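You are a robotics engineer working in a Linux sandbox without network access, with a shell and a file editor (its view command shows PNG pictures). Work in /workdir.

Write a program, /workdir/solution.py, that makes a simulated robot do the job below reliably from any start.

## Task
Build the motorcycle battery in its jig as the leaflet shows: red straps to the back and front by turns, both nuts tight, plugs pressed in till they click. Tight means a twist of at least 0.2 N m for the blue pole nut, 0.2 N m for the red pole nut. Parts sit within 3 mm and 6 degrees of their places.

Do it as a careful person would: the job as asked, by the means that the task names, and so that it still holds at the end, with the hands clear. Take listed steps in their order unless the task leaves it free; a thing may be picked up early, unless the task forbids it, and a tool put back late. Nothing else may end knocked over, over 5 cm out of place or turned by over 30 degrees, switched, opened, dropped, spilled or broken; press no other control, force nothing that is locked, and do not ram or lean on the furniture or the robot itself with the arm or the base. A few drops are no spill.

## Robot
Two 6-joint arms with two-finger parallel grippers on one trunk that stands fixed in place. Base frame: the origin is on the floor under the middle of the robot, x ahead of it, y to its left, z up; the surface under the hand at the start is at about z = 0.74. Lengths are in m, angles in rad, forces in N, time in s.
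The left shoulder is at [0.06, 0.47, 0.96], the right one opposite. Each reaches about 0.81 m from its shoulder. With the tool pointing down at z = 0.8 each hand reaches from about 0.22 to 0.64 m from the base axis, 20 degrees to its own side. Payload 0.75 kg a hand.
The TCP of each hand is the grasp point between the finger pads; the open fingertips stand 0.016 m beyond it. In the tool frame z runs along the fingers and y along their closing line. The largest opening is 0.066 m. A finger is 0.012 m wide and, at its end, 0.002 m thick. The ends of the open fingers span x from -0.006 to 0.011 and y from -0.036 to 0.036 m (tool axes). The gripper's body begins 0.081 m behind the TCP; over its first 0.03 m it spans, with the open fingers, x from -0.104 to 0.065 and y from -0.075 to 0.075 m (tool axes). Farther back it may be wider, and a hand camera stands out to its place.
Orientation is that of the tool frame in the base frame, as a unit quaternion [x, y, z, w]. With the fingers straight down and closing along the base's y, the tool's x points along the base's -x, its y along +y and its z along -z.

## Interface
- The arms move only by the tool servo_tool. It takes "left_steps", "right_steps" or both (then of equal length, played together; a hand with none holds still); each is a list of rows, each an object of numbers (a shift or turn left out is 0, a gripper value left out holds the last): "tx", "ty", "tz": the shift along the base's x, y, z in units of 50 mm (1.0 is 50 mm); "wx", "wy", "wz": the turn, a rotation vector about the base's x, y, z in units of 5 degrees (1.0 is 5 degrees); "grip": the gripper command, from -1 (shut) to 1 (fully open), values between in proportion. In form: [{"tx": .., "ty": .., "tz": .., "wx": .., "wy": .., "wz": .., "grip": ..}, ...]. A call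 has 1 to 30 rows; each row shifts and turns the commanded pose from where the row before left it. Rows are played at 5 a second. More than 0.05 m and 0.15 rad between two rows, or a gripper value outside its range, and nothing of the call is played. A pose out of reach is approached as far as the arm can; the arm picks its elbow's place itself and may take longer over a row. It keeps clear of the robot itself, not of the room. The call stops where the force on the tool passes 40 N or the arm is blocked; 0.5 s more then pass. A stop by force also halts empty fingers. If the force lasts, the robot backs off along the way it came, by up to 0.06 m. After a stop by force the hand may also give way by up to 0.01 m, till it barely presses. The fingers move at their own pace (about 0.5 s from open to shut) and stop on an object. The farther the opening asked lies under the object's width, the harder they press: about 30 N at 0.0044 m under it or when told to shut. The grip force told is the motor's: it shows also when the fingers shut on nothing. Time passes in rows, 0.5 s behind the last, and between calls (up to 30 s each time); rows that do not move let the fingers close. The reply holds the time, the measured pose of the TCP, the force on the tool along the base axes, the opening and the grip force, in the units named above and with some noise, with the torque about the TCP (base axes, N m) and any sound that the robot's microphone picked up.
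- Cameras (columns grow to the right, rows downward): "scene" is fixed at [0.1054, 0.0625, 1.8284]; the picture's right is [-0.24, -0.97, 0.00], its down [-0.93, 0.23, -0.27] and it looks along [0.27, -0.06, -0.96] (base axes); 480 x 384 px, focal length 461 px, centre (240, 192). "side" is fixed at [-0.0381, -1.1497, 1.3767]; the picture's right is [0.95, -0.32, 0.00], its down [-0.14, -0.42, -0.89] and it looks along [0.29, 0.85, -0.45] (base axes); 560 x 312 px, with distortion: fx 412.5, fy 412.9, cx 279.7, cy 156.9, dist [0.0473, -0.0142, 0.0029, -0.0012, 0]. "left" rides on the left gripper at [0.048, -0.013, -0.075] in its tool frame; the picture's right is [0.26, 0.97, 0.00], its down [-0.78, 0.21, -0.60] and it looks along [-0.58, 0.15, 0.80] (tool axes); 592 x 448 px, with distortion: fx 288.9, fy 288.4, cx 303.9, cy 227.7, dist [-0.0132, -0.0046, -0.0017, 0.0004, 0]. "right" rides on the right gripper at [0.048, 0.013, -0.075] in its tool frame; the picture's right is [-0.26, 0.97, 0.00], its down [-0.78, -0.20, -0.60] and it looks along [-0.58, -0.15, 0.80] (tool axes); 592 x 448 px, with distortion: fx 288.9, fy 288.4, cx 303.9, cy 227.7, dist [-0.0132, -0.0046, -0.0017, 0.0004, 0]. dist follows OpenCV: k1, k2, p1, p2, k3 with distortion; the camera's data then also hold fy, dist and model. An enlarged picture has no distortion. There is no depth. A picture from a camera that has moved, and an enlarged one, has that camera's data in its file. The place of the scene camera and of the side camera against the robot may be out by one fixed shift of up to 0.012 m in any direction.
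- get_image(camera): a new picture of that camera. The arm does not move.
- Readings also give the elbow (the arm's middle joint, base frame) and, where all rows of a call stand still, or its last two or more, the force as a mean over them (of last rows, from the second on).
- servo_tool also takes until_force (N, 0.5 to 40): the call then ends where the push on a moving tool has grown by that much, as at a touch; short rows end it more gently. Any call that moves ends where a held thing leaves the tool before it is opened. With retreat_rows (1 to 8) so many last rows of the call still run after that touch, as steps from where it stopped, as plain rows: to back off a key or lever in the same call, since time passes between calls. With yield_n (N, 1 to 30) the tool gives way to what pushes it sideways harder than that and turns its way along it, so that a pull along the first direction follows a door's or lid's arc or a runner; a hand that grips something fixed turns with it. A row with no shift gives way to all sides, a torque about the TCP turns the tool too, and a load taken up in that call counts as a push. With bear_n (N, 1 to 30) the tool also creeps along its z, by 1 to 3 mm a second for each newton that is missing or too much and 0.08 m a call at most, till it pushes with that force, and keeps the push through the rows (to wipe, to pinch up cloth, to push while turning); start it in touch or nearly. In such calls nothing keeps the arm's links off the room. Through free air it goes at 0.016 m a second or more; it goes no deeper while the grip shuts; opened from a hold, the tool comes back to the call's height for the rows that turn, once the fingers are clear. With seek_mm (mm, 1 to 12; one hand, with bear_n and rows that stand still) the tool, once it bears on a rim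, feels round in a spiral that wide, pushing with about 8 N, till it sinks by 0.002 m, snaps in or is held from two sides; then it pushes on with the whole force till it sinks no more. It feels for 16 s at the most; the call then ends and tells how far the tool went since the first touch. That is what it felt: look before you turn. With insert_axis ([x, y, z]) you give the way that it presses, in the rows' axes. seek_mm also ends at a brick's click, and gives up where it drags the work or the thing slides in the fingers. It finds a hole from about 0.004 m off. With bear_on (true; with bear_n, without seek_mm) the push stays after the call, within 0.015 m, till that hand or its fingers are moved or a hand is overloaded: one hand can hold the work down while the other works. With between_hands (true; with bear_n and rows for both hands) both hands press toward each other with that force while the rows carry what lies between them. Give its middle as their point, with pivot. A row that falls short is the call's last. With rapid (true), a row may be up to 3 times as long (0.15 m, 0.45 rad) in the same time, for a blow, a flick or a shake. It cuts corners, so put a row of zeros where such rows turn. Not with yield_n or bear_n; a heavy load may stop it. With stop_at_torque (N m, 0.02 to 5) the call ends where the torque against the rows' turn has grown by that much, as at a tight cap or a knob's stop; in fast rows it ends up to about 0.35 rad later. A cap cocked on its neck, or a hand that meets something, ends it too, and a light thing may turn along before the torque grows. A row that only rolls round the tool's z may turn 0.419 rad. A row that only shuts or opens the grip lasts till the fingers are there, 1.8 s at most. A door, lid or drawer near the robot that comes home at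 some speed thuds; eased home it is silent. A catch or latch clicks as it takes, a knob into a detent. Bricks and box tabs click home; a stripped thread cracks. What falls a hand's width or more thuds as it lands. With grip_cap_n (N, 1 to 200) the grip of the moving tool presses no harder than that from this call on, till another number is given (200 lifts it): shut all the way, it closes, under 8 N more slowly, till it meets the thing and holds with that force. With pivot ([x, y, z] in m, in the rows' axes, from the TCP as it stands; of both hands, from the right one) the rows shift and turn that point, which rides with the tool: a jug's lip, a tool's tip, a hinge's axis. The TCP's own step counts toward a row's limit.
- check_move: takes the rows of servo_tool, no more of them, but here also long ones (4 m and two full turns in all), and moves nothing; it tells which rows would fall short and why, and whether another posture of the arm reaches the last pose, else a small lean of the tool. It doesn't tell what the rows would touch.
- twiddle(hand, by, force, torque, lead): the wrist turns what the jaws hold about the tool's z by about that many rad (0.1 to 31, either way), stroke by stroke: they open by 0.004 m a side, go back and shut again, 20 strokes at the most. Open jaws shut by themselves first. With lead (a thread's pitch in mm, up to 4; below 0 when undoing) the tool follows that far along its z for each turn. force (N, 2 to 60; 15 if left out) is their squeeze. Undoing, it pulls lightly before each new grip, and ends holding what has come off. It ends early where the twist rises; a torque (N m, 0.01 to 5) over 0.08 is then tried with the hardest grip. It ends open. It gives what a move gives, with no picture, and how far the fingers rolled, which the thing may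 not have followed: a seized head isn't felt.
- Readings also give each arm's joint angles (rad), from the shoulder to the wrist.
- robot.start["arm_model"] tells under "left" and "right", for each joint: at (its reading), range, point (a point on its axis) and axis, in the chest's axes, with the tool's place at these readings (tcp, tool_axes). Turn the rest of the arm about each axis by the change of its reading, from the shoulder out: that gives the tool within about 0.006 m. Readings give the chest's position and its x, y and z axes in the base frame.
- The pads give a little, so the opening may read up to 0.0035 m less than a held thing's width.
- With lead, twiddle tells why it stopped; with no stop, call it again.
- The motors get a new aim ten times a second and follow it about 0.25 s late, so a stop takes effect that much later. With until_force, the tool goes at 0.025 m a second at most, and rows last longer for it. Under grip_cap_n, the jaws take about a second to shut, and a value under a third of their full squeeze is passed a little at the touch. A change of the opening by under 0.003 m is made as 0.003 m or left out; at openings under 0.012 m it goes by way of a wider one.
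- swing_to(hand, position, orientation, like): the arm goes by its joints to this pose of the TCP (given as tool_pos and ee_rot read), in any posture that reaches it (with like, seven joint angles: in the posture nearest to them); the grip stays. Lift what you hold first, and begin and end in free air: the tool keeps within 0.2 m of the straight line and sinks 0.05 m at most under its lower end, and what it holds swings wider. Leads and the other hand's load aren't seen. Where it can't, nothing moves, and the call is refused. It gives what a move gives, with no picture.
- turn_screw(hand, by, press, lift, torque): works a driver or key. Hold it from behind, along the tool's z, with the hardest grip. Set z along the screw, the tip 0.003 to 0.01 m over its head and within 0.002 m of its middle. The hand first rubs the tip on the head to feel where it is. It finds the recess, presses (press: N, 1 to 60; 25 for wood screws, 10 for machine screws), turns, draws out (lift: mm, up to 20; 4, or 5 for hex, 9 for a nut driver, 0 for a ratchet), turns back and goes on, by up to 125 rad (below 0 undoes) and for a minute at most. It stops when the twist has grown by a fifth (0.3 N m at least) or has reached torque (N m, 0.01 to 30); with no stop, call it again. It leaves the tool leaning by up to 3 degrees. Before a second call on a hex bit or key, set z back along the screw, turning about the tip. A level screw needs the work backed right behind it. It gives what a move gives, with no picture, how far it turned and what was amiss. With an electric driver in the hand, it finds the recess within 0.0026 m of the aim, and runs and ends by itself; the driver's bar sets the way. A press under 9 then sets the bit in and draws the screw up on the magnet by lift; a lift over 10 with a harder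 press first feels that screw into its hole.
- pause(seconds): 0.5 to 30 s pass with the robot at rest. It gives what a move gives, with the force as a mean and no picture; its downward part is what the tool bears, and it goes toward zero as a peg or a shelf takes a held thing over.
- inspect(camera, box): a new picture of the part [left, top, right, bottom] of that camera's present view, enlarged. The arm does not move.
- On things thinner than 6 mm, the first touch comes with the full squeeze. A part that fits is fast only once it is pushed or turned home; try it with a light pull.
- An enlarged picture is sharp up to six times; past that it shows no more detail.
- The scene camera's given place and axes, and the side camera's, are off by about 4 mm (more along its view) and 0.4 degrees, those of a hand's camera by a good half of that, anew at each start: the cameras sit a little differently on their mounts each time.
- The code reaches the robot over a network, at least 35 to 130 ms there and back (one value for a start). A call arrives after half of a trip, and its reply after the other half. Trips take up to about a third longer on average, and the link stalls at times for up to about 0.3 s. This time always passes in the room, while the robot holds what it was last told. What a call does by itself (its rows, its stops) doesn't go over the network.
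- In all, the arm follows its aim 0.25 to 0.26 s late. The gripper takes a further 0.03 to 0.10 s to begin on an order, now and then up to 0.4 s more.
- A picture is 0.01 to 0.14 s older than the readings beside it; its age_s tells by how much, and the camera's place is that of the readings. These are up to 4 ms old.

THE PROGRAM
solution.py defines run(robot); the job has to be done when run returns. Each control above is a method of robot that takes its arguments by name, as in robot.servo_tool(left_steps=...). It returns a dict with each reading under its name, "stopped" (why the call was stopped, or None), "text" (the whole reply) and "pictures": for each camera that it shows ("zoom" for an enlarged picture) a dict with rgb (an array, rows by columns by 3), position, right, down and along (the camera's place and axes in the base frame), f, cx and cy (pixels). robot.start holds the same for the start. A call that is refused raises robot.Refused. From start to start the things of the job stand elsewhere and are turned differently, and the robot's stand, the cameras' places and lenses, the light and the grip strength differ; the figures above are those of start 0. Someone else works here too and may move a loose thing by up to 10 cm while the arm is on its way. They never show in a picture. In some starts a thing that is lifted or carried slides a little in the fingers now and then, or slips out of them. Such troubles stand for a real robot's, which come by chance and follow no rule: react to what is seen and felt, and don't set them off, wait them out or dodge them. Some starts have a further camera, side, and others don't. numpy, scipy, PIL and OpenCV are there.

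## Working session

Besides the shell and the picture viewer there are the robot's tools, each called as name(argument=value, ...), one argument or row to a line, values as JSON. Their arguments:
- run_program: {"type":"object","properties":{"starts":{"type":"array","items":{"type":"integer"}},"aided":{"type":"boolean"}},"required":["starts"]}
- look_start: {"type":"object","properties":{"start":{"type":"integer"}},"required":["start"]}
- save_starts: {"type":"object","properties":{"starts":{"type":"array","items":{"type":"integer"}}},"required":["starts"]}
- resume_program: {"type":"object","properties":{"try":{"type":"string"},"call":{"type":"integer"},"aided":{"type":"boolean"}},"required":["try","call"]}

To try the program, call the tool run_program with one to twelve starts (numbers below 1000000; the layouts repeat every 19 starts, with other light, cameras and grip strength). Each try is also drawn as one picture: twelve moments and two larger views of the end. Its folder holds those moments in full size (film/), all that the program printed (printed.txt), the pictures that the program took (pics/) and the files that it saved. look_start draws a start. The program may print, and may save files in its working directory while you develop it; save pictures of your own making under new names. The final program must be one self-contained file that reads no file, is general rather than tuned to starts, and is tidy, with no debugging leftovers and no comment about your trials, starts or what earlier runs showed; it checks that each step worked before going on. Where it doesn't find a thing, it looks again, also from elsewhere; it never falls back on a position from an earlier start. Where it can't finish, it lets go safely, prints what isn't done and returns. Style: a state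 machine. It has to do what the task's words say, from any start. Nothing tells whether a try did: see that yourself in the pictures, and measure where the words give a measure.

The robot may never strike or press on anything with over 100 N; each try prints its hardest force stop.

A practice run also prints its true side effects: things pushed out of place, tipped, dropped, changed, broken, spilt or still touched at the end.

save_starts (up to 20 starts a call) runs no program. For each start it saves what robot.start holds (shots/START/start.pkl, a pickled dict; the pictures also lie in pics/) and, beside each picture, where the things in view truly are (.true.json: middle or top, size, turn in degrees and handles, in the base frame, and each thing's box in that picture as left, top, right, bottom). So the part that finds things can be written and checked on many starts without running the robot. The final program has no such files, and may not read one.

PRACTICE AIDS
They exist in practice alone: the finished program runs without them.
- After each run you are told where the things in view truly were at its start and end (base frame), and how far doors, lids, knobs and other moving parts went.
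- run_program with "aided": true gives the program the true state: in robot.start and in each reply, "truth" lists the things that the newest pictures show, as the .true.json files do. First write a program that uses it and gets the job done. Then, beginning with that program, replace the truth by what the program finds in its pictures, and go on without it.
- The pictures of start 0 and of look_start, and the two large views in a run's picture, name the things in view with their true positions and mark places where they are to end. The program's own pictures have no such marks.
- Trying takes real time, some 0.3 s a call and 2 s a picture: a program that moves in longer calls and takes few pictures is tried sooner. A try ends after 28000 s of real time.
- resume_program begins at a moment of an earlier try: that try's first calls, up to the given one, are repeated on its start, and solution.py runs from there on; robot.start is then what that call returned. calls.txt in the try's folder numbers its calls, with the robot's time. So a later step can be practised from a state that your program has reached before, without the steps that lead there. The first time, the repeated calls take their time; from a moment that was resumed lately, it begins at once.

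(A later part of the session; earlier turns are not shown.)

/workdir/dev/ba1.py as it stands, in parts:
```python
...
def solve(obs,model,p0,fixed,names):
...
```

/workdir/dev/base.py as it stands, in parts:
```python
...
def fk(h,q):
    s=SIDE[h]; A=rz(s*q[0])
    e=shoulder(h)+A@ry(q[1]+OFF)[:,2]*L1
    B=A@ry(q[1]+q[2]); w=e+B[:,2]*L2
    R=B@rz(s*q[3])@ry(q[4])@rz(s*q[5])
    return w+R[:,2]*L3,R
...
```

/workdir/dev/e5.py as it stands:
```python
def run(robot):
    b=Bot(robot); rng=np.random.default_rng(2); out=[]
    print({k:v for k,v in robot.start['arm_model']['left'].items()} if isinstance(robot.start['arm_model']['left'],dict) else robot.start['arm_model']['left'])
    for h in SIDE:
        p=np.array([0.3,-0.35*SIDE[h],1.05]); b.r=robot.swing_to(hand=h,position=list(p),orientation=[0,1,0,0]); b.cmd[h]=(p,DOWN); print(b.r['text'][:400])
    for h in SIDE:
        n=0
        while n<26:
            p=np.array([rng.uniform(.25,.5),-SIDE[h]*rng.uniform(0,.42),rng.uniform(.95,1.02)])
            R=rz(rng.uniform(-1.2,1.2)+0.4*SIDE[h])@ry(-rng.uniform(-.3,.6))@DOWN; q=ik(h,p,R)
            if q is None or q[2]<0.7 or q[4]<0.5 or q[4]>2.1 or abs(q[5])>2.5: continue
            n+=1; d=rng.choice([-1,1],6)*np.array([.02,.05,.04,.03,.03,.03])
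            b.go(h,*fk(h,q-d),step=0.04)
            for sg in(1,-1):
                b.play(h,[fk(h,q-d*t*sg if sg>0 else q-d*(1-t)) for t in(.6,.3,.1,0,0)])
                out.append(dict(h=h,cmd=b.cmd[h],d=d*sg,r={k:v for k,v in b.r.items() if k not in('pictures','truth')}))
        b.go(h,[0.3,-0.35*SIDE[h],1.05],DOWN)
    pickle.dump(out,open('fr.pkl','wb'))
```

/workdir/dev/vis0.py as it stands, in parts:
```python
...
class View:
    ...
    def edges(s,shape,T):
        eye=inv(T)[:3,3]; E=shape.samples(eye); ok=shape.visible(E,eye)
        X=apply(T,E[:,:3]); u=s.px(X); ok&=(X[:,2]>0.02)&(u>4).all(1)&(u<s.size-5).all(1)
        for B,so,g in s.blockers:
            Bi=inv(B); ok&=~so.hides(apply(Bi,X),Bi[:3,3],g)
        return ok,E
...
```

```bash
cd /workdir; cat runs/011_start6/printed.txt
```

```text
same mean [-0.8  0.7 -2.6  3.2 -0.  -4.7] sd [0.94 0.73 1.78 4.12 4.36 1.39]
[[-1.2 -0.9 -1.8 -1.2  1.3 -1.9 -0.4 -0.6]
 [ 0.1  0.   1.6  0.9  1.4  1.7 -0.1  0. ]
 [-4.6 -2.2 -3.3 -5.  -1.3 -4.1 -0.7  0.1]]
nostill mean [ 0.3 -1.2 -1.3  0.5 -7.  -5. ] sd [1.01 0.93 0.68 0.87 1.   1.  ]
[[-0.8 -0.4  0.9  0.4 -0.7 -0.1  0.7  2.5]
 [-1.4  0.4 -0.3 -1.5 -0.9 -1.6 -1.7 -2.9]
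 [-0.7 -2.1 -1.4 -0.1 -0.5 -1.9 -1.7 -1.6]]
slow mean [ 2.2  1.5 -3.8  4.  -1.7  0.2] sd [0.44 0.53 0.81 2.45 2.33 1.2 ]
[[ 2.3  1.8  2.9  1.5  2.5  2.5  1.8  2.5]
 [ 1.   1.3  0.9  2.3  0.9  1.5  2.3  1.4]
 [-2.7 -4.  -2.8 -4.9 -4.  -3.1 -4.7 -4.5]]
split mean [ 1.6  0.1 -2.9 -0.  -6.2 -5.5] sd [1.32 1.03 1.06 2.24 1.85 1.94]
[[ 3.2  1.9 -0.6  3.7  0.6  1.9  0.7  1.2]
 [-1.8  0.1  0.7  0.1  1.2 -1.2  0.6  1.3]
 [-4.4 -1.2 -4.2 -2.8 -1.9 -2.4 -3.7 -2.4]]
until mean [ 2.6  2.2 -4.2  0.2 -2.5  1.5] sd [1.   1.52 0.82 1.2  1.32 0.87]
[[ 2.1  1.2  1.9  3.9  2.9  2.7  1.6  4.2]
 [ 0.3 -0.1  1.7  3.7  4.7  1.9  2.7  2.9]
 [-4.3 -4.6 -3.6 -5.2 -5.4 -3.2 -4.2 -3. ]]
still mean [ 3.5  3.1 -5.   5.   2.5  2. ] sd [0.23 0.13 0.44 1.   1.32 0.  ]
[[ 3.9  3.8  3.7  3.6  3.5  3.4  3.3  3.2]
 [ 3.2  3.2  3.2  3.2  3.2  3.2  2.9  2.9]
 [-4.3 -4.6 -4.8 -4.9 -5.1 -5.3 -5.5 -5.7]]
tiny mean [ 1.7  2.4 -7.   8.2  6.5  2. ] sd [0.38 0.41 0.29 0.66 0.87 0.  ]
[[ 2.6  1.8  1.7  1.6  1.4  1.4  1.4  1.4]
 [ 3.3  2.5  2.5  2.3  2.4  2.3  1.9  1.9]
 [-6.5 -7.2 -7.2 -7.3 -7.3 -7.2 -6.7 -6.8]]
small mean [ 1.6  1.5 -8.9  8.   4.7 -0.5] sd [0.27 0.11 0.59 0.   0.97 0.87]
[[ 2.2  1.9  1.6  1.5  1.6  1.6  1.3  1.4]
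 [ 1.7  1.5  1.5  1.5  1.3  1.4  1.6  1.5]
 [-7.6 -8.7 -8.8 -8.8 -8.9 -9.  -9.5 -9.7]]
```

```bash
cd /workdir; P=runs/005_start0/pics; python3 - <<'E'
import cv2,numpy as np
P='runs/005_start0/pics/'
t=[cv2.resize(cv2.imread(P+f),None,fx=1.5,fy=1.5,interpolation=cv2.INTER_CUBIC) for f in('047_zoom.png','053_zoom.png','065_zoom.png','007_zoom.png')]
cv2.imwrite('pics/m1.png',np.vstack([np.hstack(t[:2]),np.hstack(t[2:])]))
E
cat dev/refine.py
```

```text
from vis0 import *
def refine(build,p,free,items,reaches=(6,4,3,2,2),priors=None,sig=0.003):
    "items: list of [view,T]; updates T in place"
    p=dict(p); p0=dict(p)
    for reach in reaches:
        sh=build(p); Hs=np.eye(len(free))/sig**2*0.1; gs=Hs@np.array([p0[k]-p[k] for k in free]); keep=[]; tot=[]
        alts=[build({**p,k:p[k]+1e-5}) for k in free]
        for it in items:
            v,T=it[:2]; ok,E=v.edges(sh,T); eye=inv(T)[:3,3]; E=E[ok]
            if len(E)<10: keep.append(None); continue
            X,u,n=v.normals(E,T); d,w=v.match(u,n,E[:,9].astype(int),reach)
            g=np.c_[n*v.K/X[:,2:],-(n*v.K*X[:,:2]).sum(1)/X[:,2]**2]; J=np.c_[g,np.cross(X,g)]
            Jp=np.array([((a.samples(eye)[ok,:3]-E[:,:3])@T[:3,:3].T*g).sum(1)/1e-5 for a in alts]).T
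            ww=w/(1+(d/(reach*0.6))**2)**2
            A=np.linalg.inv(J.T@(J*ww[:,None])+np.diag([1/.005**2]*3+[1/.03**2]*3)); B=J.T@(Jp*ww[:,None]); a=J.T@(ww*d)
            Hs+=Jp.T@(Jp*ww[:,None])-B.T@A@B; gs+=Jp.T@(ww*d)-B.T@A@a; keep.append((A,B,a)); tot.append(np.mean(w*np.exp(-d**2)))
        x=np.linalg.solve(Hs,gs)
        for k,dx in zip(free,x): p[k]+=dx
        for it,kk in zip(items,keep):
            if kk: it[1]=twist(kk[0]@(kk[2]-kk[1]@x))@it[1]
    print('score %.2f'%np.mean(tot),' '.join('%s=%.2f(%.2f)'%(k,p[k]*1000,s*1000) for k,s in zip(free,np.sqrt(np.diag(np.linalg.inv(Hs))))))
    return p
```

View /workdir/pics/m1.png

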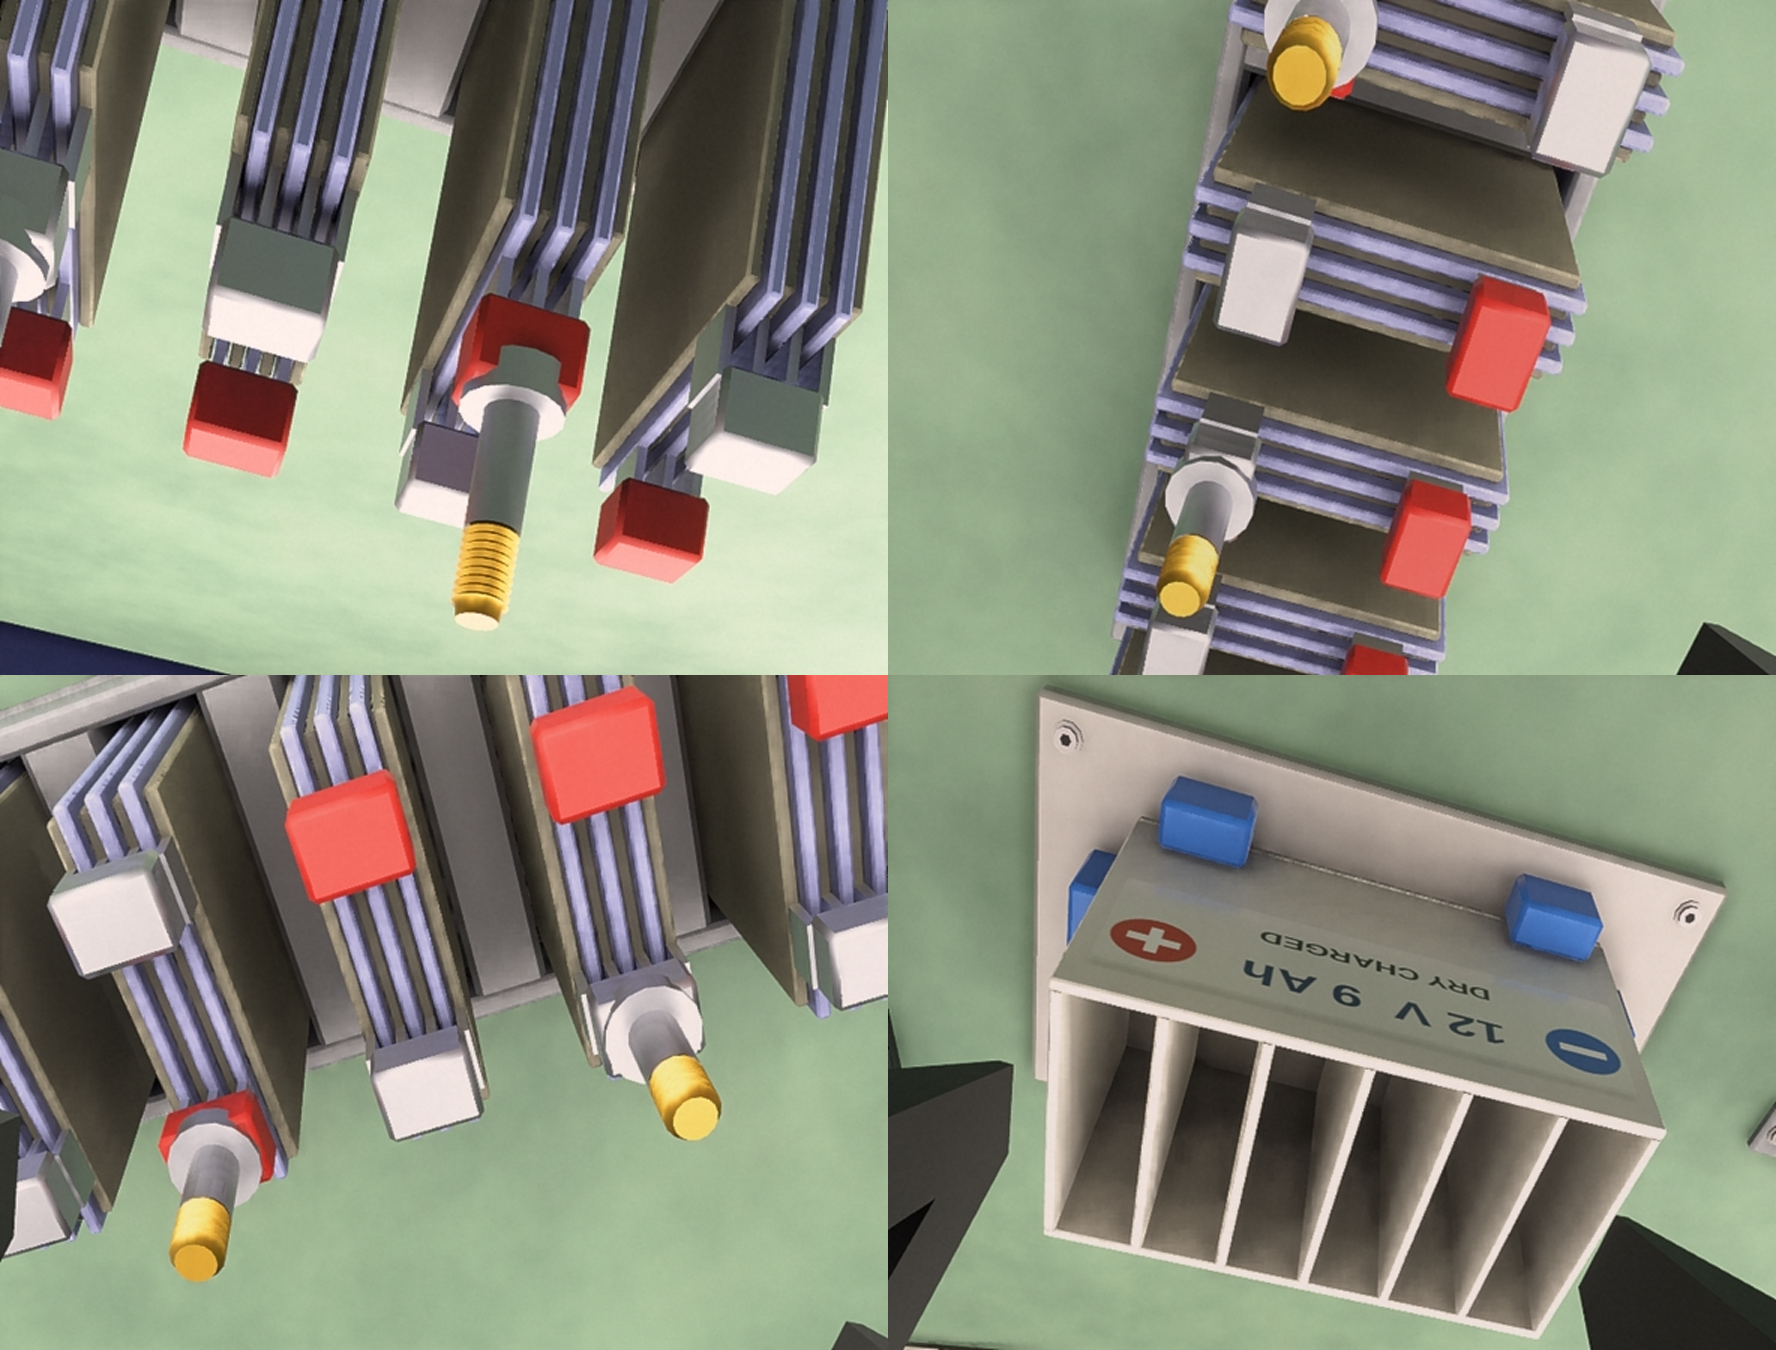

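```bash
mkdir -p /workdir/src; cd /workdir/src; cat > s1_geometry.py <<'E'
import itertools
from collections import namedtuple

import cv2
import numpy as np
from scipy.ndimage import gaussian_filter1d
from scipy.spatial import ConvexHull
from scipy.spatial.transform import Rotation

MM = 0.001
DEG = np.pi / 180
UP = np.array([0.0, 0.0, 1.0])
TABLE = 0.74


# ---------------------------------------------------------------- geometry

def rot_y(a):
    return np.array([[np.cos(a), 0, np.sin(a)], [0, 1, 0], [-np.sin(a), 0, np.cos(a)]])


def rot_z(a):
    return np.array([[np.cos(a), -np.sin(a), 0], [np.sin(a), np.cos(a), 0], [0, 0, 1]])


def rot(vector):
    return cv2.Rodrigues(np.array(vector, float))[0]


def rotvec(R):
    return Rotation.from_matrix(R).as_rotvec()


def unit(v):
    return v / (np.linalg.norm(v, axis=-1, keepdims=True) + 1e-12)


def skew(v):
    return np.array([[0, -v[2], v[1]], [v[2], 0, -v[0]], [-v[1], v[0], 0]])


def wrap(angle):
    return (angle + np.pi) % (2 * np.pi) - np.pi


def frame(position=(0, 0, 0), R=None):
    T = np.eye(4)
    T[:3, 3] = position
    if R is not None:
        T[:3, :3] = R
    return T


def inverse(T):
    return frame(-T[:3, :3].T @ T[:3, 3], T[:3, :3].T)


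def apply(T, points):
    return np.asarray(points) @ T[:3, :3].T + T[:3, 3]


def moved(T, shift):
    return frame(shift) @ T


def raised(T, height):
    return moved(T, height * UP)


def twist(x):
    return frame(x[:3], rot(x[3:]))


def untwist(T):
    return np.r_[T[:3, 3], rotvec(T[:3, :3])]


def adjoint(T):
    """Carries a twist from T's own axes into those of its parent."""
    R = T[:3, :3]
    return np.block([[R, skew(T[:3, 3]) @ R], [np.zeros((3, 3)), R]])


def difference(A, B):
    """Shift and turn, in world axes, that lead from frame B to frame A."""
    return np.r_[A[:3, 3] - B[:3, 3], rotvec(A[:3, :3] @ B[:3, :3].T)]


def blend(A, B, t):
    d = difference(B, A) * t
    return frame(A[:3, 3] + d[:3], rot(d[3:]) @ A[:3, :3])


def yaw_of(T):
    return np.arctan2(T[1, 0] - T[0, 1], T[0, 0] + T[1, 1])


def tilt_of(T):
    return np.arccos(np.clip(T[2, 2], -1, 1))


def hand_axes(yaw, lean):
    """Fingers down and closing level; a positive lean lays the hand over toward its camera."""
    return rot_z(yaw) @ rot_y(np.pi - lean)


def spread(shift, turn):
    """Covariance of a pose from its standard deviations, each a number or three."""
    return np.diag(np.r_[np.broadcast_to(shift, 3), np.broadcast_to(turn, 3)] ** 2)


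class Solid:
    """The convex hull of some points."""

    def __init__(self, points):
        self.points = np.array(points, float).reshape(-1, 3)
        planes = ConvexHull(self.points).equations
        self.planes = planes[np.unique(np.round(planes, 5), axis=0, return_index=True)[1]]

    def distance(self, points):
        return (points @ self.planes[:, :3].T + self.planes[:, 3]).max(-1)

    def hides(self, points, eye, margin=0.0):
        a = points @ self.planes[:, :3].T + self.planes[:, 3] - margin
        b = self.planes[:, :3] @ eye + self.planes[:, 3] - margin
        with np.errstate(divide='ignore', invalid='ignore'):
            t = a / (a - b)
        enter = np.where(a > 0, np.where(b > 0, 2, t), 0).max(1)
        leave = np.where((b > 0) & (a <= 0), t, 1).min(1)
        return enter < leave


def box(low, high):
    return Solid(list(itertools.product(*zip(low, high))))


def polygon(x, y, z, radius, corners=24):
    a = np.arange(corners) * 2 * np.pi / corners
    return np.c_[x + radius * np.cos(a), y + radius * np.sin(a), np.full(corners, z)]


def column(x, y, radius, bottom, top):
    return Solid([polygon(x, y, z, radius, 12) for z in (bottom, top)])

E
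cat > s3_vision.py <<'E'

# ---------------------------------------------------------------- matching shapes to pictures

ANY, BRIGHT, DARK, RED, BLUE, YELLOW, GREEN, NOT_GREEN, NOT_BLUE = range(9)

Fit = namedtuple('Fit', 'pose score information')


def channels(rgb):
    """What is higher inside an edge of each kind than outside it."""
    r, g, b = rgb[..., 0], rgb[..., 1], rgb[..., 2]
    total = r + g + b + 0.2
    light = 0.35 * np.log(total)
    green = (2 * g - r - b) / total
    blue = (b - r) / total
    return np.stack([light, light, -light, (r - np.maximum(g, b)) / total, blue,
                     1.3 * (0.65 * r + 0.35 * g - b) / total, green, -green, -blue], -1)


class Shape:
    """Points on the edges of a thing, and the solids with which it hides them.

    A row holds a point, the edge's direction, the way into the thing, the kind of edge and
    two face normals: the edge shows where just one of those faces is turned to the eye.
    """

    def __init__(self, *placed):
        self.rows = np.zeros((0, 16))
        self.solids = []
        for shape, pose in placed:
            rows = shape.rows.copy()
            rows[:, :3] = apply(pose, rows[:, :3])
            for k in (3, 6, 10, 13):
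                rows[:, k:k + 3] = rows[:, k:k + 3] @ pose[:3, :3].T
            self.rows = np.r_[self.rows, rows]
            self.solids += [(solid, back @ inverse(pose)) for solid, back in shape.solids]

    def add(self, solid):
        self.solids.append((solid, np.eye(4)))

    def line(self, a, b, inward, kind, count, faces=(UP, -UP)):
        a, b = np.array(a, float), np.array(b, float)
        t = (np.arange(count)[:, None] + 1) / (count + 1)
        rest = np.r_[unit(b - a), inward, kind, faces[0], faces[1]]
        self.rows = np.r_[self.rows, np.c_[a + (b - a) * t, np.tile(rest, (count, 1))]]

    def rectangle(self, x, y, z, kind, counts):
        for k in (0, 1):
            self.line((x[0], y[k], z), (x[1], y[k], z), (0, 1 - 2 * k, 0), kind, counts[0])
            self.line((x[k], y[0], z), (x[k], y[1], z), (1 - 2 * k, 0, 0), kind, counts[1])

    def circle(self, centre, radius, kind, count=20, axes=np.eye(3)):
        for d in polygon(0, 0, 0, 1, count) @ axes.T:
            along = np.cross(axes[:, 2], d) * MM
            self.line(centre + radius * d - along, centre + radius * d + along, -d, kind, 1)

    def outline(self, layers, kind, around=1, upward=3):
        """The silhouette of a convex body given as polygons, one above the other."""
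        layers = np.array(layers)
        ahead = np.roll(layers, -1, 1)
        sides = unit(np.cross(ahead[:-1] - layers[:-1], layers[1:] - layers[:-1]))
        ends = np.broadcast_to(UP, sides[:1].shape)
        faces = np.r_[-ends, sides, ends]
        around = np.broadcast_to(around, layers.shape[1])
        upward = np.broadcast_to(upward, len(sides))
        for i, j in np.ndindex(layers.shape[:2]):
            pair = faces[i, j], faces[i + 1, j]
            self.line(layers[i, j], ahead[i, j], -pair[0] - pair[1], kind, around[j], pair)
            if i < len(sides):
                pair = sides[i, j - 1], sides[i, j]
                self.line(layers[i, j], layers[i + 1, j], -pair[0] - pair[1], kind, upward[i], pair)

    def hides(self, points, eye, margin):
        hidden = np.zeros(len(points), bool)
        for solid, back in self.solids:
            hidden |= solid.hides(apply(back, points), apply(back, eye), margin)
        return hidden


class View:
    """One picture, freed of distortion, with its camera's pose in the world."""

    def __init__(self, picture, camera=None):
        self.focal = np.array([picture['f'], picture.get('fy', picture['f'])])
        self.centre = np.array([picture['cx'], picture['cy']]) - 0.5
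        rgb = picture['rgb']
        if 'dist' in picture:
            matrix = np.r_[np.c_[np.diag(self.focal), self.centre], [[0, 0, 1]]]
            rgb = cv2.undistort(rgb, matrix, np.array(picture['dist'], float))
        self.image = rgb.astype(np.float32) / 255
        self.size = np.array(rgb.shape[1::-1])
        self.camera = told_pose(picture) if camera is None else camera
        self.blockers = []

    def pixels(self, points):
        X = apply(inverse(self.camera), points)
        return X[..., :2] / np.maximum(X[..., 2:], 1e-4) * self.focal + self.centre

    def on_level(self, pixels, z):
        """Where the rays through these pixels meet the level z."""
        flat = (np.asarray(pixels) - self.centre) / self.focal
        rays = np.concatenate([flat, np.ones_like(flat[..., :1])], -1) @ self.camera[:3, :3].T
        return self.camera[:3, 3] + rays * (z - self.camera[2, 3]) / rays[..., 2:]

    def sees(self, points, border=4):
        u = self.pixels(points)
        seen = ((u > border) & (u < self.size - 1 - border)).all(-1)
        for shape, pose, margin in self.blockers:
            back = inverse(pose)
            seen[seen] = ~shape.hides(apply(back, points[seen]), apply(back, self.camera[:3, 3]), margin)
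        return seen

    def showing(self, shape, pose):
        """Which of the shape's edge points can be seen."""
        eye = apply(inverse(pose), self.camera[:3, 3])
        rows = shape.rows
        toward = unit(eye - rows[:, :3])
        shown = (toward * rows[:, 10:13]).sum(1) * (toward * rows[:, 13:16]).sum(1) < 0
        shown[shown] = self.sees(apply(pose, rows[shown, :3]))
        shown[shown] = ~shape.hides((rows[:, :3] + 0.7 * MM * toward)[shown], eye, -0.2 * MM)
        return shown

    def normals(self, rows, pose):
        u, along, inside = (self.pixels(apply(pose, rows[:, :3] + 1e-4 * d))
                            for d in (0, rows[:, 3:6], rows[:, 6:9]))
        across = unit(along - u)[:, ::-1] * (-1, 1)
        return u, across * np.where((across * (inside - u)).sum(1) < 0, -1, 1)[:, None]

    def match(self, u, across, kinds, reach):
        """For each point the distance to the likeliest edge across it, and that edge's weight."""
        steps = np.arange(-np.ceil(reach) - 4, np.ceil(reach) + 5)
        profile = 0
        for aside in (-1.5, 0, 1.5):
            at = (u + aside * across[:, ::-1] * (-1, 1))[:, None] + across[:, None] * steps[:, None]
            profile += cv2.remap(self.image, np.float32(at), None, cv2.INTER_LINEAR,
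                                 borderMode=cv2.BORDER_REPLICATE) / 3
        slopes = gaussian_filter1d(channels(profile), 0.9, axis=1, order=1, mode='nearest')
        slopes[..., ANY] = np.sqrt(slopes[..., ANY] ** 2 + 0.5 * (slopes[..., [RED, BLUE, GREEN]] ** 2).sum(-1))
        each = np.arange(len(u))
        g = slopes[each, :, kinds]
        peaks = (g >= np.roll(g, 1, 1)) & (g > np.roll(g, -1, 1)) & (g > 0.004) & (np.abs(steps) <= reach + 1)
        merit = peaks * np.sqrt(np.clip(g, 0, 0.06)) * np.exp(-(steps / reach) ** 2)
        best = np.clip(merit.argmax(1), 1, len(steps) - 2)
        a, b, c = (g[each, best + k] for k in (-1, 0, 1))
        distance = steps[best] + np.clip(0.5 * (a - c) / np.minimum(a - 2 * b + c, -1e-9), -1, 1)
        return distance, peaks[each, best] * np.clip(b / 0.02, 0, 1)

    def jacobian(self, rows, pose, across):
        """Pixels across each edge for a twist of the thing in its own axes."""
        T = inverse(self.camera) @ pose
        X = apply(T, rows[:, :3])
        scaled = across * self.focal / X[:, 2:]
        g = np.c_[scaled, -(scaled * X[:, :2]).sum(1) / X[:, 2]] @ T[:3, :3]
        return np.c_[g, np.cross(rows[:, :3], g)]

    def fit(self, shape, expected, covariance, start=None, reaches=(8, 6, 4, 3, 2, 2), sharp=1.0):
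        """Pulls the shape onto the picture's edges; the score is the share of them that is found."""
        pose = expected if start is None else start
        prior = np.linalg.inv(covariance)
        for turn, reach in enumerate(sharp * np.array(reaches)):
            if turn in (0, 2):
                rows = shape.rows[self.showing(shape, pose)]
            if len(rows) < 10:
                return Fit(pose, 0.0, np.zeros((6, 6)))
            u, across = self.normals(rows, pose)
            distance, weight = self.match(u, across, rows[:, 9].astype(int), reach)
            J = self.jacobian(rows, pose, across)
            pull = prior @ untwist(inverse(expected) @ pose)
            step = np.zeros(6)
            for width in (reach, reach / 2, max(0.6 * sharp, reach / 4)):
                w = 0.3 * weight / (1 + ((distance - J @ step) / width) ** 2) ** 2 / sharp ** 2
                information = J.T @ (J * w[:, None])
                step = np.linalg.solve(information + prior, J.T @ (w * distance) - pull)
            pose = pose @ twist(step)
        return Fit(pose, np.mean(weight * np.exp(-((distance - J @ step) / sharp) ** 2)), information)

    def guesses(self, shape, pose, reach, rolls=(0,), scales=(1,), count=3):
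        """Poses at which the shape, shifted in the picture by up to reach pixels, meets most edges."""
        rows = shape.rows[self.showing(shape, pose)]
        rows = rows[::len(rows) // 300 + 1]
        if len(rows) < 10:
            return []
        u, across = self.normals(rows, pose)
        cell = max(1, round(reach / 20))
        m = int(reach / cell) + 1
        pad = 2 * m + 40
        small = channels(cv2.GaussianBlur(self.image, (0, 0), max(1.0, 0.7 * cell))[::cell, ::cell])
        down, right = (np.pad(g, ((pad, pad), (pad, pad), (0, 0))) for g in np.gradient(small, axis=(0, 1)))
        middle = u.mean(0)
        peaks = []
        for roll, scale in itertools.product(rolls, scales):
            R = rot_z(roll)[:2, :2]
            spots = np.round(((u - middle) @ R.T * scale + middle) / cell).astype(int) + pad
            total = np.zeros((2 * m + 1, 2 * m + 1), np.float32)
            for (x, y), (nx, ny), kind in zip(spots, across @ R.T, rows[:, 9].astype(int)):
                window = np.s_[y - m:y + m + 1, x - m:x + m + 1, kind]
                slope = nx * right[window] + ny * down[window]
                total += np.clip(np.abs(slope) if kind == ANY else slope, -0.01, 0.03)
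            for y, x in zip(*np.nonzero(total == cv2.dilate(total, np.ones((5, 5))))):
                peaks.append((total[y, x], roll, scale, cell * (x - m), cell * (y - m)))
        X = apply(inverse(self.camera) @ pose, rows[:, :3].mean(0))
        poses, taken = [], []
        for _, roll, scale, *shift in sorted(peaks, reverse=True):
            if len(poses) < count and all(np.hypot(*np.subtract(shift, t)) > 4 * cell for t in taken):
                taken.append(shift)
                ray = unit(np.r_[X[:2] / X[2] + shift / self.focal, 1])
                change = frame(R=rot(np.cross(unit(X), ray))) @ frame(X * (1 / scale - 1), rot(unit(X) * roll))
                poses.append(self.camera @ change @ inverse(self.camera) @ pose)
        return poses

    def search(self, shape, expected, covariance, reach, rolls=(0,), scales=(1,), sharp=1.0):
        """The best fit among the expected pose and the guesses around it."""
        starts = [expected] + self.guesses(shape, expected, reach, rolls, scales)
        return max((self.fit(shape, expected, covariance, start, sharp=sharp) for start in starts),
                   key=lambda fit: fit.score)


def told_pose(picture):
    u, _, v = np.linalg.svd(np.c_[picture['right'], picture['down'], picture['along']])
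    return frame(picture['position'], u @ v)

E
cd /workdir; python3 - <<'E'
import pickle,numpy as np
from scipy.spatial.transform import Rotation as Rot
np.set_printoptions(precision=4,suppress=True,linewidth=200)
for s in range(0,19,3):
    S=pickle.load(open(f'shots/{s}/start.pkl','rb'))
    for h in('left','right'):
        P=S['pictures'][h]; am=S['arm_model'][h]; R=np.array(am['tool_axes']).T; p=np.array(S[h+'_tool_pos'])
        print(s,h,R.T@(P['position']-p),R.T@P['along'],R.T@P['right'],P['f'],P['cx'],P['cy'],P['rgb'].shape,S[h+'_opening'])
print([k for k in S if k!='pictures']); print(P.keys())
E
```

```text
0 left [ 0.0477 -0.0135 -0.075 ] [-0.5769  0.1525  0.8025] [ 0.2554  0.9668 -0.0001] 288.9 303.9 227.7 (448, 592, 3) 0.0659
0 right [ 0.0478  0.0132 -0.0751] [-0.5766 -0.1529  0.8025] [-0.2569  0.9665 -0.0005] 288.9 303.9 227.7 (448, 592, 3) 0.0659
3 left [ 0.0486 -0.0127 -0.0751] [-0.576   0.1525  0.8031] [ 0.2555  0.9668 -0.0003] 288.9 303.9 227.7 (448, 592, 3) 0.0661
3 right [ 0.0472  0.0127 -0.0753] [-0.5756 -0.1534  0.8032] [-0.2568  0.9665  0.0006] 288.9 303.9 227.7 (448, 592, 3) 0.0661
6 left [ 0.0486 -0.0119 -0.0751] [-0.5768  0.1524  0.8025] [ 0.2547  0.967  -0.0005] 288.9 303.9 227.7 (448, 592, 3) 0.0659
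6 right [ 0.0468  0.0128 -0.0752] [-0.5766 -0.153   0.8025] [-0.257   0.9664 -0.0003] 288.9 303.9 227.7 (448, 592, 3) 0.0659
9 left [ 0.048  -0.0119 -0.0751] [-0.5758  0.1526  0.8032] [ 0.2561  0.9667 -0.0002] 288.9 303.9 227.7 (448, 592, 3) 0.066
9 right [ 0.047   0.0122 -0.0752] [-0.5759 -0.1529  0.8031] [-0.2556  0.9668  0.0008] 288.9 303.9 227.7 (448, 592, 3) 0.066
12 left [ 0.0481 -0.0136 -0.075 ] [-0.5758  0.1522  0.8033] [0.2567 0.9665 0.0009] 288.9 303.9 227.7 (448, 592, 3) 0.066
12 right [ 0.048   0.0131 -0.0754] [-0.576  -0.1531  0.803 ] [-0.2555  0.9667  0.0012] 288.9 303.9 227.7 (448, 592, 3) 0.066
15 left [ 0.0475 -0.0131 -0.0748] [-0.578   0.1521  0.8017] [0.2548 0.9669 0.0002] 288.9 303.9 227.7 (448, 592, 3) 0.066
15 right [ 0.0483  0.013  -0.075 ] [-0.5777 -0.1532  0.8018] [-0.257   0.9665 -0.0006] 288.9 303.9 227.7 (448, 592, 3) 0.066
18 left [ 0.0486 -0.0127 -0.0749] [-0.5766  0.1516  0.8029] [0.2552 0.9668 0.0006] 288.9 303.9 227.7 (448, 592, 3) 0.066
18 right [ 0.0476  0.0132 -0.0753] [-0.5763 -0.1537  0.8027] [-0.2567  0.9665  0.0007] 288.9 303.9 227.7 (448, 592, 3) 0.066
['stopped', 'text', 'time_s', 'left_tool_pos', 'left_ee_rot', 'left_contact_force', 'left_torque', 'left_opening', 'left_gripper_force', 'left_joint angles', 'left_elbow', 'right_tool_pos', 'right_ee_rot', 'right_contact_force', 'right_torque', 'right_opening', 'right_gripper_force', 'right_joint angles', 'right_elbow', 'chest position', 'chest axes', 'arm_model']
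dict_keys(['position', 'right', 'down', 'along', 'f', 'cx', 'cy', 'fy', 'dist', 'model', 'age_s', 'rgb'])
```

```bash
cd /workdir; python3 - <<'E'
import pickle,numpy as np
from scipy.spatial.transform import Rotation as Rot
np.set_printoptions(precision=4,suppress=True,linewidth=200)
for s in (11,15,6):
    D=pickle.load(open(f'runs/006_start{s}/data.pkl','rb'))
    for h in('left','right'):
        M=[]
        for P in D['pics']:
            if P['cam']!=h: continue
            R=Rot.from_quat(P['r'][h+'_ee_rot']).as_matrix(); p=np.array(P['r'][h+'_tool_pos'])
            M.append(np.r_[R.T@(P['position']-p),R.T@P['along'],R.T@P['right']])
        M=np.array(M); print(s,h,len(M),np.median(M,0),1.48*np.median(np.abs(M-np.median(M,0)),0)*1000)
    S=pickle.load(open(f'shots/{s}/start.pkl','rb'))
    for h in('left','right'):
        P=S['pictures'][h]; R=Rot.from_quat(S[h+'_ee_rot']).as_matrix(); p=np.array(S[h+'_tool_pos'])
        print('   start',h,R.T@(P['position']-p),R.T@P['along'],R.T@P['right'])
E
```

```text
11 left 40 [ 0.0473 -0.0129 -0.0749 -0.5764  0.1534  0.8026  0.2564  0.9666 -0.0005] [0.7218 0.6423 0.3092 1.6293 0.8648 1.092  0.9273 0.3056 1.4271]
11 right 40 [ 0.0478  0.0129 -0.0753 -0.577  -0.1523  0.8024 -0.2556  0.9668 -0.0006] [0.5435 0.5592 0.2364 1.3194 1.8969 0.8277 1.0729 0.2981 1.6857]
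   start left [ 0.0475 -0.0136 -0.0754] [-0.577   0.1546  0.802 ] [ 0.2571  0.9664 -0.0013]
   start right [ 0.0483  0.0129 -0.0751] [-0.5781 -0.1512  0.8019] [-0.255   0.967  -0.0014]
15 left 40 [ 0.0474 -0.0125 -0.0748 -0.5771  0.1528  0.8022  0.2557  0.9667 -0.0005] [0.6101 0.8283 0.376  1.1838 1.1283 0.7969 0.8409 0.2505 1.3015]
15 right 40 [ 0.0477  0.0126 -0.0753 -0.5765 -0.1531  0.8025 -0.2568  0.9664 -0.0006] [0.5081 0.5351 0.3034 1.3373 1.325  0.752  1.0543 0.2774 2.0984]
   start left [ 0.0474 -0.0131 -0.0748] [-0.5769  0.1523  0.8025] [0.2565 0.9665 0.0009]
   start right [ 0.0484  0.0129 -0.075 ] [-0.5783 -0.1525  0.8015] [-0.2558  0.9668 -0.0006]
6 left 40 [ 0.0479 -0.013  -0.0751 -0.5767  0.1527  0.8026  0.2557  0.9668 -0.0001] [0.7488 1.1268 0.2738 0.7346 0.9021 0.4364 0.5502 0.2143 1.0799]
6 right 40 [ 0.0477  0.0125 -0.0751 -0.5769 -0.1529  0.8023 -0.2563  0.9666 -0.0001] [0.5465 0.8575 0.2851 0.8969 1.0845 0.7871 0.9986 0.251  1.1476]
   start left [ 0.0485 -0.0119 -0.0752] [-0.5759  0.1524  0.8032] [ 0.2556  0.9668 -0.0002]
   start right [ 0.0469  0.0129 -0.0752] [-0.5766 -0.1538  0.8023] [-0.2568  0.9665  0.0007]
```

```bash
cd /workdir/dev; cat > t.py <<'E'
from base import *
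for s in range(0,19,2):
    S=pickle.load(open(f'../shots/{s}/start.pkl','rb'))
    for h in('left','right'):
        P=S['pictures'][h]; am=S['arm_model'][h]; q=np.delete(am['at'],2); p,R=fk(h,q); qr=np.delete(S[h+'_joint angles'],2); pr,Rr=fk(h,qr)
        print(s,h[0],'pos-fk',np.round((S[h+'_tool_pos']-p)*1e3,1),'pos-fkr',np.round((S[h+'_tool_pos']-pr)*1e3,1),'q',np.round((qr-q)*1e3,1),'cam',np.round(R.T@(P['position']-p)*1e3,1),'camr',np.round(Rr.T@(P['position']-pr)*1e3,1),np.round(R.T@P['along'],4))
E
python3 t.py
```

```text
0 l pos-fk [-0.2  0.4  0.3] pos-fkr [0.  0.3 0.2] q [ 0.1 -0.4  0.4  0.1  0.5  0.6] cam [ 47.9 -13.1 -75.2] camr [ 47.8 -13.2 -75.1] [-0.5775  0.1529  0.802 ]
0 r pos-fk [-0.4 -0.2  0.1] pos-fkr [-0.2 -0.  -0. ] q [-0.2 -0.8  0.6  0.5  0.3 -0.3] cam [ 48.2  13.  -75.2] camr [ 48.1  13.2 -75. ] [-0.5771 -0.1532  0.8021]
2 l pos-fk [-0.6  0.3  0.3] pos-fkr [-0.7  0.4  0.3] q [-0.2  0.3 -0.3  0.7 -0.6 -1. ] cam [ 48.3 -11.8 -75.2] camr [ 48.4 -11.8 -75.2] [-0.5772  0.1534  0.802 ]
2 r pos-fk [-0.2 -0.4  0.2] pos-fkr [-0.6  0.2  0.5] q [-1.  -0.1  1.  -0.5  1.  -0.3] cam [ 47.4  12.  -75.3] camr [ 47.8  12.5 -75.6] [-0.5772 -0.1528  0.8022]
4 l pos-fk [-0.1  0.1 -0.4] pos-fkr [-0.4  0.3 -0.1] q [-0.3  1.1  0.1  0.7 -1.1  0.1] cam [ 47.2 -12.7 -75. ] camr [ 47.5 -12.5 -75.3] [-0.5773  0.1539  0.802 ]
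4 r pos-fk [-0.1 -0.5  0.2] pos-fkr [-0.1 -0.7  0.6] q [ 0.3  1.1 -0.7 -0.5 -0.4 -0.1] cam [ 48.5  11.8 -75.4] camr [ 48.5  11.6 -75.8] [-0.5769 -0.1528  0.8023]
6 l pos-fk [-0.1  0.1  0. ] pos-fkr [0.1 0.3 0. ] q [ 0.3 -0.1  0.2  0.7 -0.1  1.1] cam [ 48.8 -11.8 -75.1] camr [ 48.6 -11.6 -75.1] [-0.5774  0.1528  0.802 ]
6 r pos-fk [-0.3 -0.5  0.2] pos-fkr [-0.4 -0.1  0.1] q [-0.8 -0.6  0.5 -0.1  0.5  1.3] cam [ 47.2  12.4 -75.4] camr [ 47.3  12.7 -75.3] [-0.577  -0.1537  0.8021]
8 l pos-fk [-0.3  0.5  0.2] pos-fkr [-0.4  0.6  0.2] q [-0.5  0.3 -0.5  0.9 -0.4  0.7] cam [ 47.2 -11.8 -75.2] camr [ 47.4 -11.7 -75.1] [-0.5781  0.1533  0.8014]
8 r pos-fk [-0.2 -0.2  0.1] pos-fkr [-0.2  0.   0.1] q [-0.1 -0.5  0.7 -0.2  0.2 -0.1] cam [ 48.   11.6 -75.6] camr [ 48.   11.8 -75.5] [-0.578  -0.153   0.8015]
10 l pos-fk [-0.1  0.2  0.1] pos-fkr [ 0.2  0.3 -0.2] q [ 0.5 -1.  -0.   0.8 -0.4 -0.7] cam [ 47.5 -11.5 -75. ] camr [ 47.2 -11.5 -74.6] [-0.5782  0.1527  0.8015]
10 r pos-fk [-0.1 -0.5  0.1] pos-fkr [-0.4 -0.5  0.1] q [-0.3  0.1 -0.1 -0.5 -0.5  0.9] cam [ 47.7  11.6 -75.5] camr [ 48.   11.5 -75.5] [-0.5777 -0.1535  0.8016]
12 l pos-fk [-0.2  0.3  0.2] pos-fkr [0.  0.6 0.4] q [ 0.9  0.4  0.1 -0.4 -0.   0.8] cam [ 48.3 -13.3 -75.2] camr [ 48.1 -13.  -75.4] [-0.5763  0.1526  0.8028]
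12 r pos-fk [-0.  -0.3  0.1] pos-fkr [0.1 0.1 0.2] q [-0.2 -0.5  1.2 -0.7  0.4 -0.7] cam [ 48.   12.9 -75.4] camr [ 48.   13.2 -75.6] [-0.5766 -0.1537  0.8025]
14 l pos-fk [-0.3 -0.1 -0. ] pos-fkr [-0.5 -0.3 -0.1] q [-0.4  0.1 -0.4 -0.5 -0.2 -0.4] cam [ 48.9 -13.1 -75.2] camr [ 49.1 -13.3 -75.1] [-0.5776  0.1518  0.8021]
14 r pos-fk [-0.2 -0.3  0.1] pos-fkr [-0.3 -0.6 -0.1] q [-0.2  0.2 -0.9  1.  -0.6  0.1] cam [ 47.7  12.8 -75.3] camr [ 47.7  12.6 -75.1] [-0.5774 -0.1541  0.8018]
16 l pos-fk [-0.2  0.3 -0. ] pos-fkr [-0.6 -0.1 -0.4] q [-1.  -0.5 -0.5 -0.5  0.1  0.1] cam [ 47.3 -11.9 -75.3] camr [ 47.7 -12.2 -75. ] [-0.5773  0.1535  0.802 ]
16 r pos-fk [-0.1 -0.7 -0.1] pos-fkr [-0.2 -0.6  0. ] q [-0.3  0.4 -0.1 -0.2 -0.  -0.7] cam [ 48.2  11.8 -75.2] camr [ 48.3  11.9 -75.4] [-0.5773 -0.1529  0.8021]
18 l pos-fk [-0.   0.   0.2] pos-fkr [-0.1  0.1  0.4] q [-0.5 -0.   0.4  0.8 -0.9  0.5] cam [ 48.7 -12.7 -75.1] camr [ 48.8 -12.7 -75.2] [-0.5772  0.1519  0.8024]
18 r pos-fk [-0.1 -0.4  0.1] pos-fkr [-0.3 -0.1  0.5] q [-0.3  0.6  0.4 -1.  -0.2 -0.5] cam [ 47.8  12.9 -75.3] camr [ 47.9  13.1 -75.7] [-0.5767 -0.1541  0.8022]
```

```bash
cd /workdir/dev; cat > t.py <<'E'
from base import *
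D=pickle.load(open('../runs/006_start6/data.pkl','rb'))
for P in D['pics']:
    h=P['cam']
    if h!='left': continue
    R=Rot.from_quat(P['r'][h+'_ee_rot']).as_matrix(); p=np.array(P['r'][h+'_tool_pos'])
    print(P['tag'],P['position'],np.round(R.T@(P['position']-p)*1e3,1),np.round((P['position']-p-R@[.0477,-.0127,-.0751])*1e3,1),np.round(R.T@P['along'],4),P['age_s'],P['r']['time_s'])
E
python3 t.py
```

```text
case [0.4168 0.137  1.0624] [ 47.  -13.3 -75.4] [-0.6  0.7 -0. ] [-0.5771  0.1531  0.8022] 0.029 15.0
case [0.4673 0.2736 0.9761] [ 47.1 -13.7 -74.9] [-1.2  0.1  0. ] [-0.5767  0.1531  0.8025] 0.025 17.8
case [0.4014 0.091  1.0495] [ 47.7 -13.6 -75.4] [-0.7  0.6  0.3] [-0.575   0.1525  0.8039] 0.04 21.4
case+1 [0.3998 0.0915 1.0489] [ 47.8 -13.6 -75.2] [-0.5  0.7  0.2] [-0.5774  0.1528  0.802 ] 0.041 23.9
case-1 [0.4048 0.0881 1.0383] [ 47.5 -13.8 -74.9] [-0.8  0.7 -0.2] [-0.5765  0.1527  0.8026] 0.042 26.2
case [0.4466 0.1586 1.0109] [ 47.6 -13.9 -75. ] [-1.1  0.3  0. ] [-0.5784  0.1523  0.8015] 0.04 28.3
case [0.4046 0.1377 1.0373] [ 48.1 -14.  -75. ] [-1.2  0.8 -0. ] [-0.576   0.1536  0.803 ] 0.018 29.7
case [0.4092 0.1427 1.0353] [ 47.9 -14.1 -74.8] [-1.3  0.6 -0.2] [-0.5779  0.1532  0.8017] 0.021 30.6
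case [0.3831 0.2213 1.0186] [ 48.5 -13.9 -75.3] [-1.2  0.8  0.1] [-0.5764  0.1532  0.8027] 0.041 33.2
case [0.374  0.1469 1.1037] [ 47.9 -13.5 -75.3] [-0.7  0.3  0.2] [-0.5767  0.1521  0.8027] 0.038 35.6
case+1 [0.3729 0.1467 1.1043] [ 48.2 -13.5 -75.1] [-0.7  0.6 -0. ] [-0.5768  0.1528  0.8024] 0.029 38.1
case-1 [0.3788 0.1425 1.0952] [ 48.2 -13.6 -75.2] [-0.9  0.6  0.1] [-0.5776  0.1519  0.802 ] 0.03 40.5
case [0.4211 0.166  1.0599] [ 48.6 -13.5 -74.9] [-1.1  0.6  0.1] [-0.5769  0.1515  0.8026] 0.03 42.1
case [0.2631 0.1382 1.0366] [ 48.4 -13.7 -75.6] [-1.   0.8  0.1] [-0.5769  0.1532  0.8023] 0.024 45.4
case [0.3107 0.1336 1.063 ] [ 48.4 -13.3 -75.3] [-0.9  0.4  0.1] [-0.5773  0.1505  0.8024] 0.046 47.4
case [0.3442 0.1128 1.092 ] [ 48.8 -12.8 -74.7] [-0.9  0.7 -0.3] [-0.5769  0.1521  0.8026] 0.045 49.2
case [0.3404 0.0782 1.0287] [ 48.9 -12.3 -75. ] [-1.   0.7 -0.1] [-0.5765  0.1538  0.8025] 0.033 51.5
case+1 [0.3365 0.0786 1.0235] [ 48.5 -12.5 -75.1] [-0.7  0.4  0. ] [-0.5763  0.1526  0.8029] 0.024 53.8
case-1 [0.3418 0.0762 1.0132] [ 48.9 -12.3 -75.4] [-1.1  0.7  0.3] [-0.5745  0.1546  0.8038] 0.047 56.5
case [0.3462 0.0801 1.0215] [ 48.6 -11.8 -75.1] [-1.   0.8 -0. ] [-0.5764  0.1531  0.8027] 0.038 57.9
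case [0.4406 0.09   1.0522] [ 48.2 -11.9 -74.8] [-0.9  0.4 -0.1] [-0.5775  0.1527  0.8021] 0.037 59.9
case [0.1778 0.0414 1.0069] [ 48.5 -12.1 -75.2] [-0.7  0.6 -0.2] [-0.577   0.1518  0.8024] 0.029 63.5
case [0.3667 0.0524 1.0956] [ 48.2 -11.6 -75.3] [-1.2  0.3  0.1] [-0.5759  0.1525  0.8032] 0.025 66.4
case [0.45   0.0924 1.0757] [ 47.4 -11.8 -75.6] [-0.6  0.8  0.4] [-0.5761  0.1536  0.8028] 0.049 68.0
case+1 [0.4469 0.0919 1.0752] [ 47.4 -11.3 -74.9] [-1.2  0.7 -0.2] [-0.5766  0.1518  0.8028] 0.016 70.4
case-1 [0.4538 0.0889 1.0629] [ 47.6 -11.7 -75.3] [-0.9  0.5  0.2] [-0.5767  0.1539  0.8023] 0.04 72.8
case [0.4156 0.0966 1.0745] [ 46.7 -11.7 -75.3] [-1.1  0.9 -0.2] [-0.579   0.1508  0.8012] 0.029 74.9
case [ 0.3477 -0.0137  1.0136] [ 47.3 -12.  -75.6] [-0.6  0.6  0.4] [-0.5773  0.1527  0.8021] 0.026 77.3
rack [0.4646 0.3848 1.0403] [ 46.5 -13.2 -75.1] [-1.2  0.5  0. ] [-0.5767  0.152   0.8027] 0.031 93.9
rack [0.4207 0.3773 1.0538] [ 47.6 -13.7 -74.9] [-0.8  0.7 -0. ] [-0.5759  0.1529  0.803 ] 0.036 97.7
rack [0.3386 0.3198 1.1065] [ 47.9 -13.5 -75. ] [-0.7  0.4  0. ] [-0.5766  0.1527  0.8026] 0.021 100.7
rack+1 [0.335  0.3216 1.1141] [ 47.8 -13.3 -74.9] [-0.5  0.4 -0.1] [-0.5766  0.1524  0.8028] 0.022 102.9
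rack-1 [0.3418 0.3189 1.1115] [ 48.2 -14.1 -75.1] [-1.2  0.7  0.2] [-0.5785  0.1495  0.8019] 0.048 104.9
rack [0.2055 0.378  1.0632] [ 48.6 -12.7 -75.4] [-0.8  0.5  0.1] [-0.5761  0.1515  0.8033] 0.028 109.2
rack [0.2406 0.3377 1.0332] [ 48.7 -12.7 -75. ] [-0.7  0.7 -0. ] [-0.5769  0.1517  0.8025] 0.028 110.8
rack [0.3501 0.3691 1.0983] [ 48.  -11.6 -75.5] [-1.   0.7  0.3] [-0.5759  0.1538  0.8029] 0.046 113.9
rack [0.4102 0.3292 1.0607] [ 47.4 -11.8 -75. ] [-0.9  0.2 -0.1] [-0.578   0.1528  0.8017] 0.039 117.6
rack [0.3676 0.2197 1.0428] [ 47.1 -11.6 -75. ] [-1.2  0.4 -0.3] [-0.5787  0.1515  0.8014] 0.022 121.0
rack+1 [0.364  0.2216 1.0414] [ 46.6 -12.3 -75. ] [-0.6  1.   0.1] [-0.5758  0.1511  0.8034] 0.038 123.0
rack-1 [0.3708 0.2179 1.0386] [ 46.5 -11.7 -75.4] [-1.3  0.8  0.3] [-0.5766  0.1536  0.8025] 0.03 125.0
```

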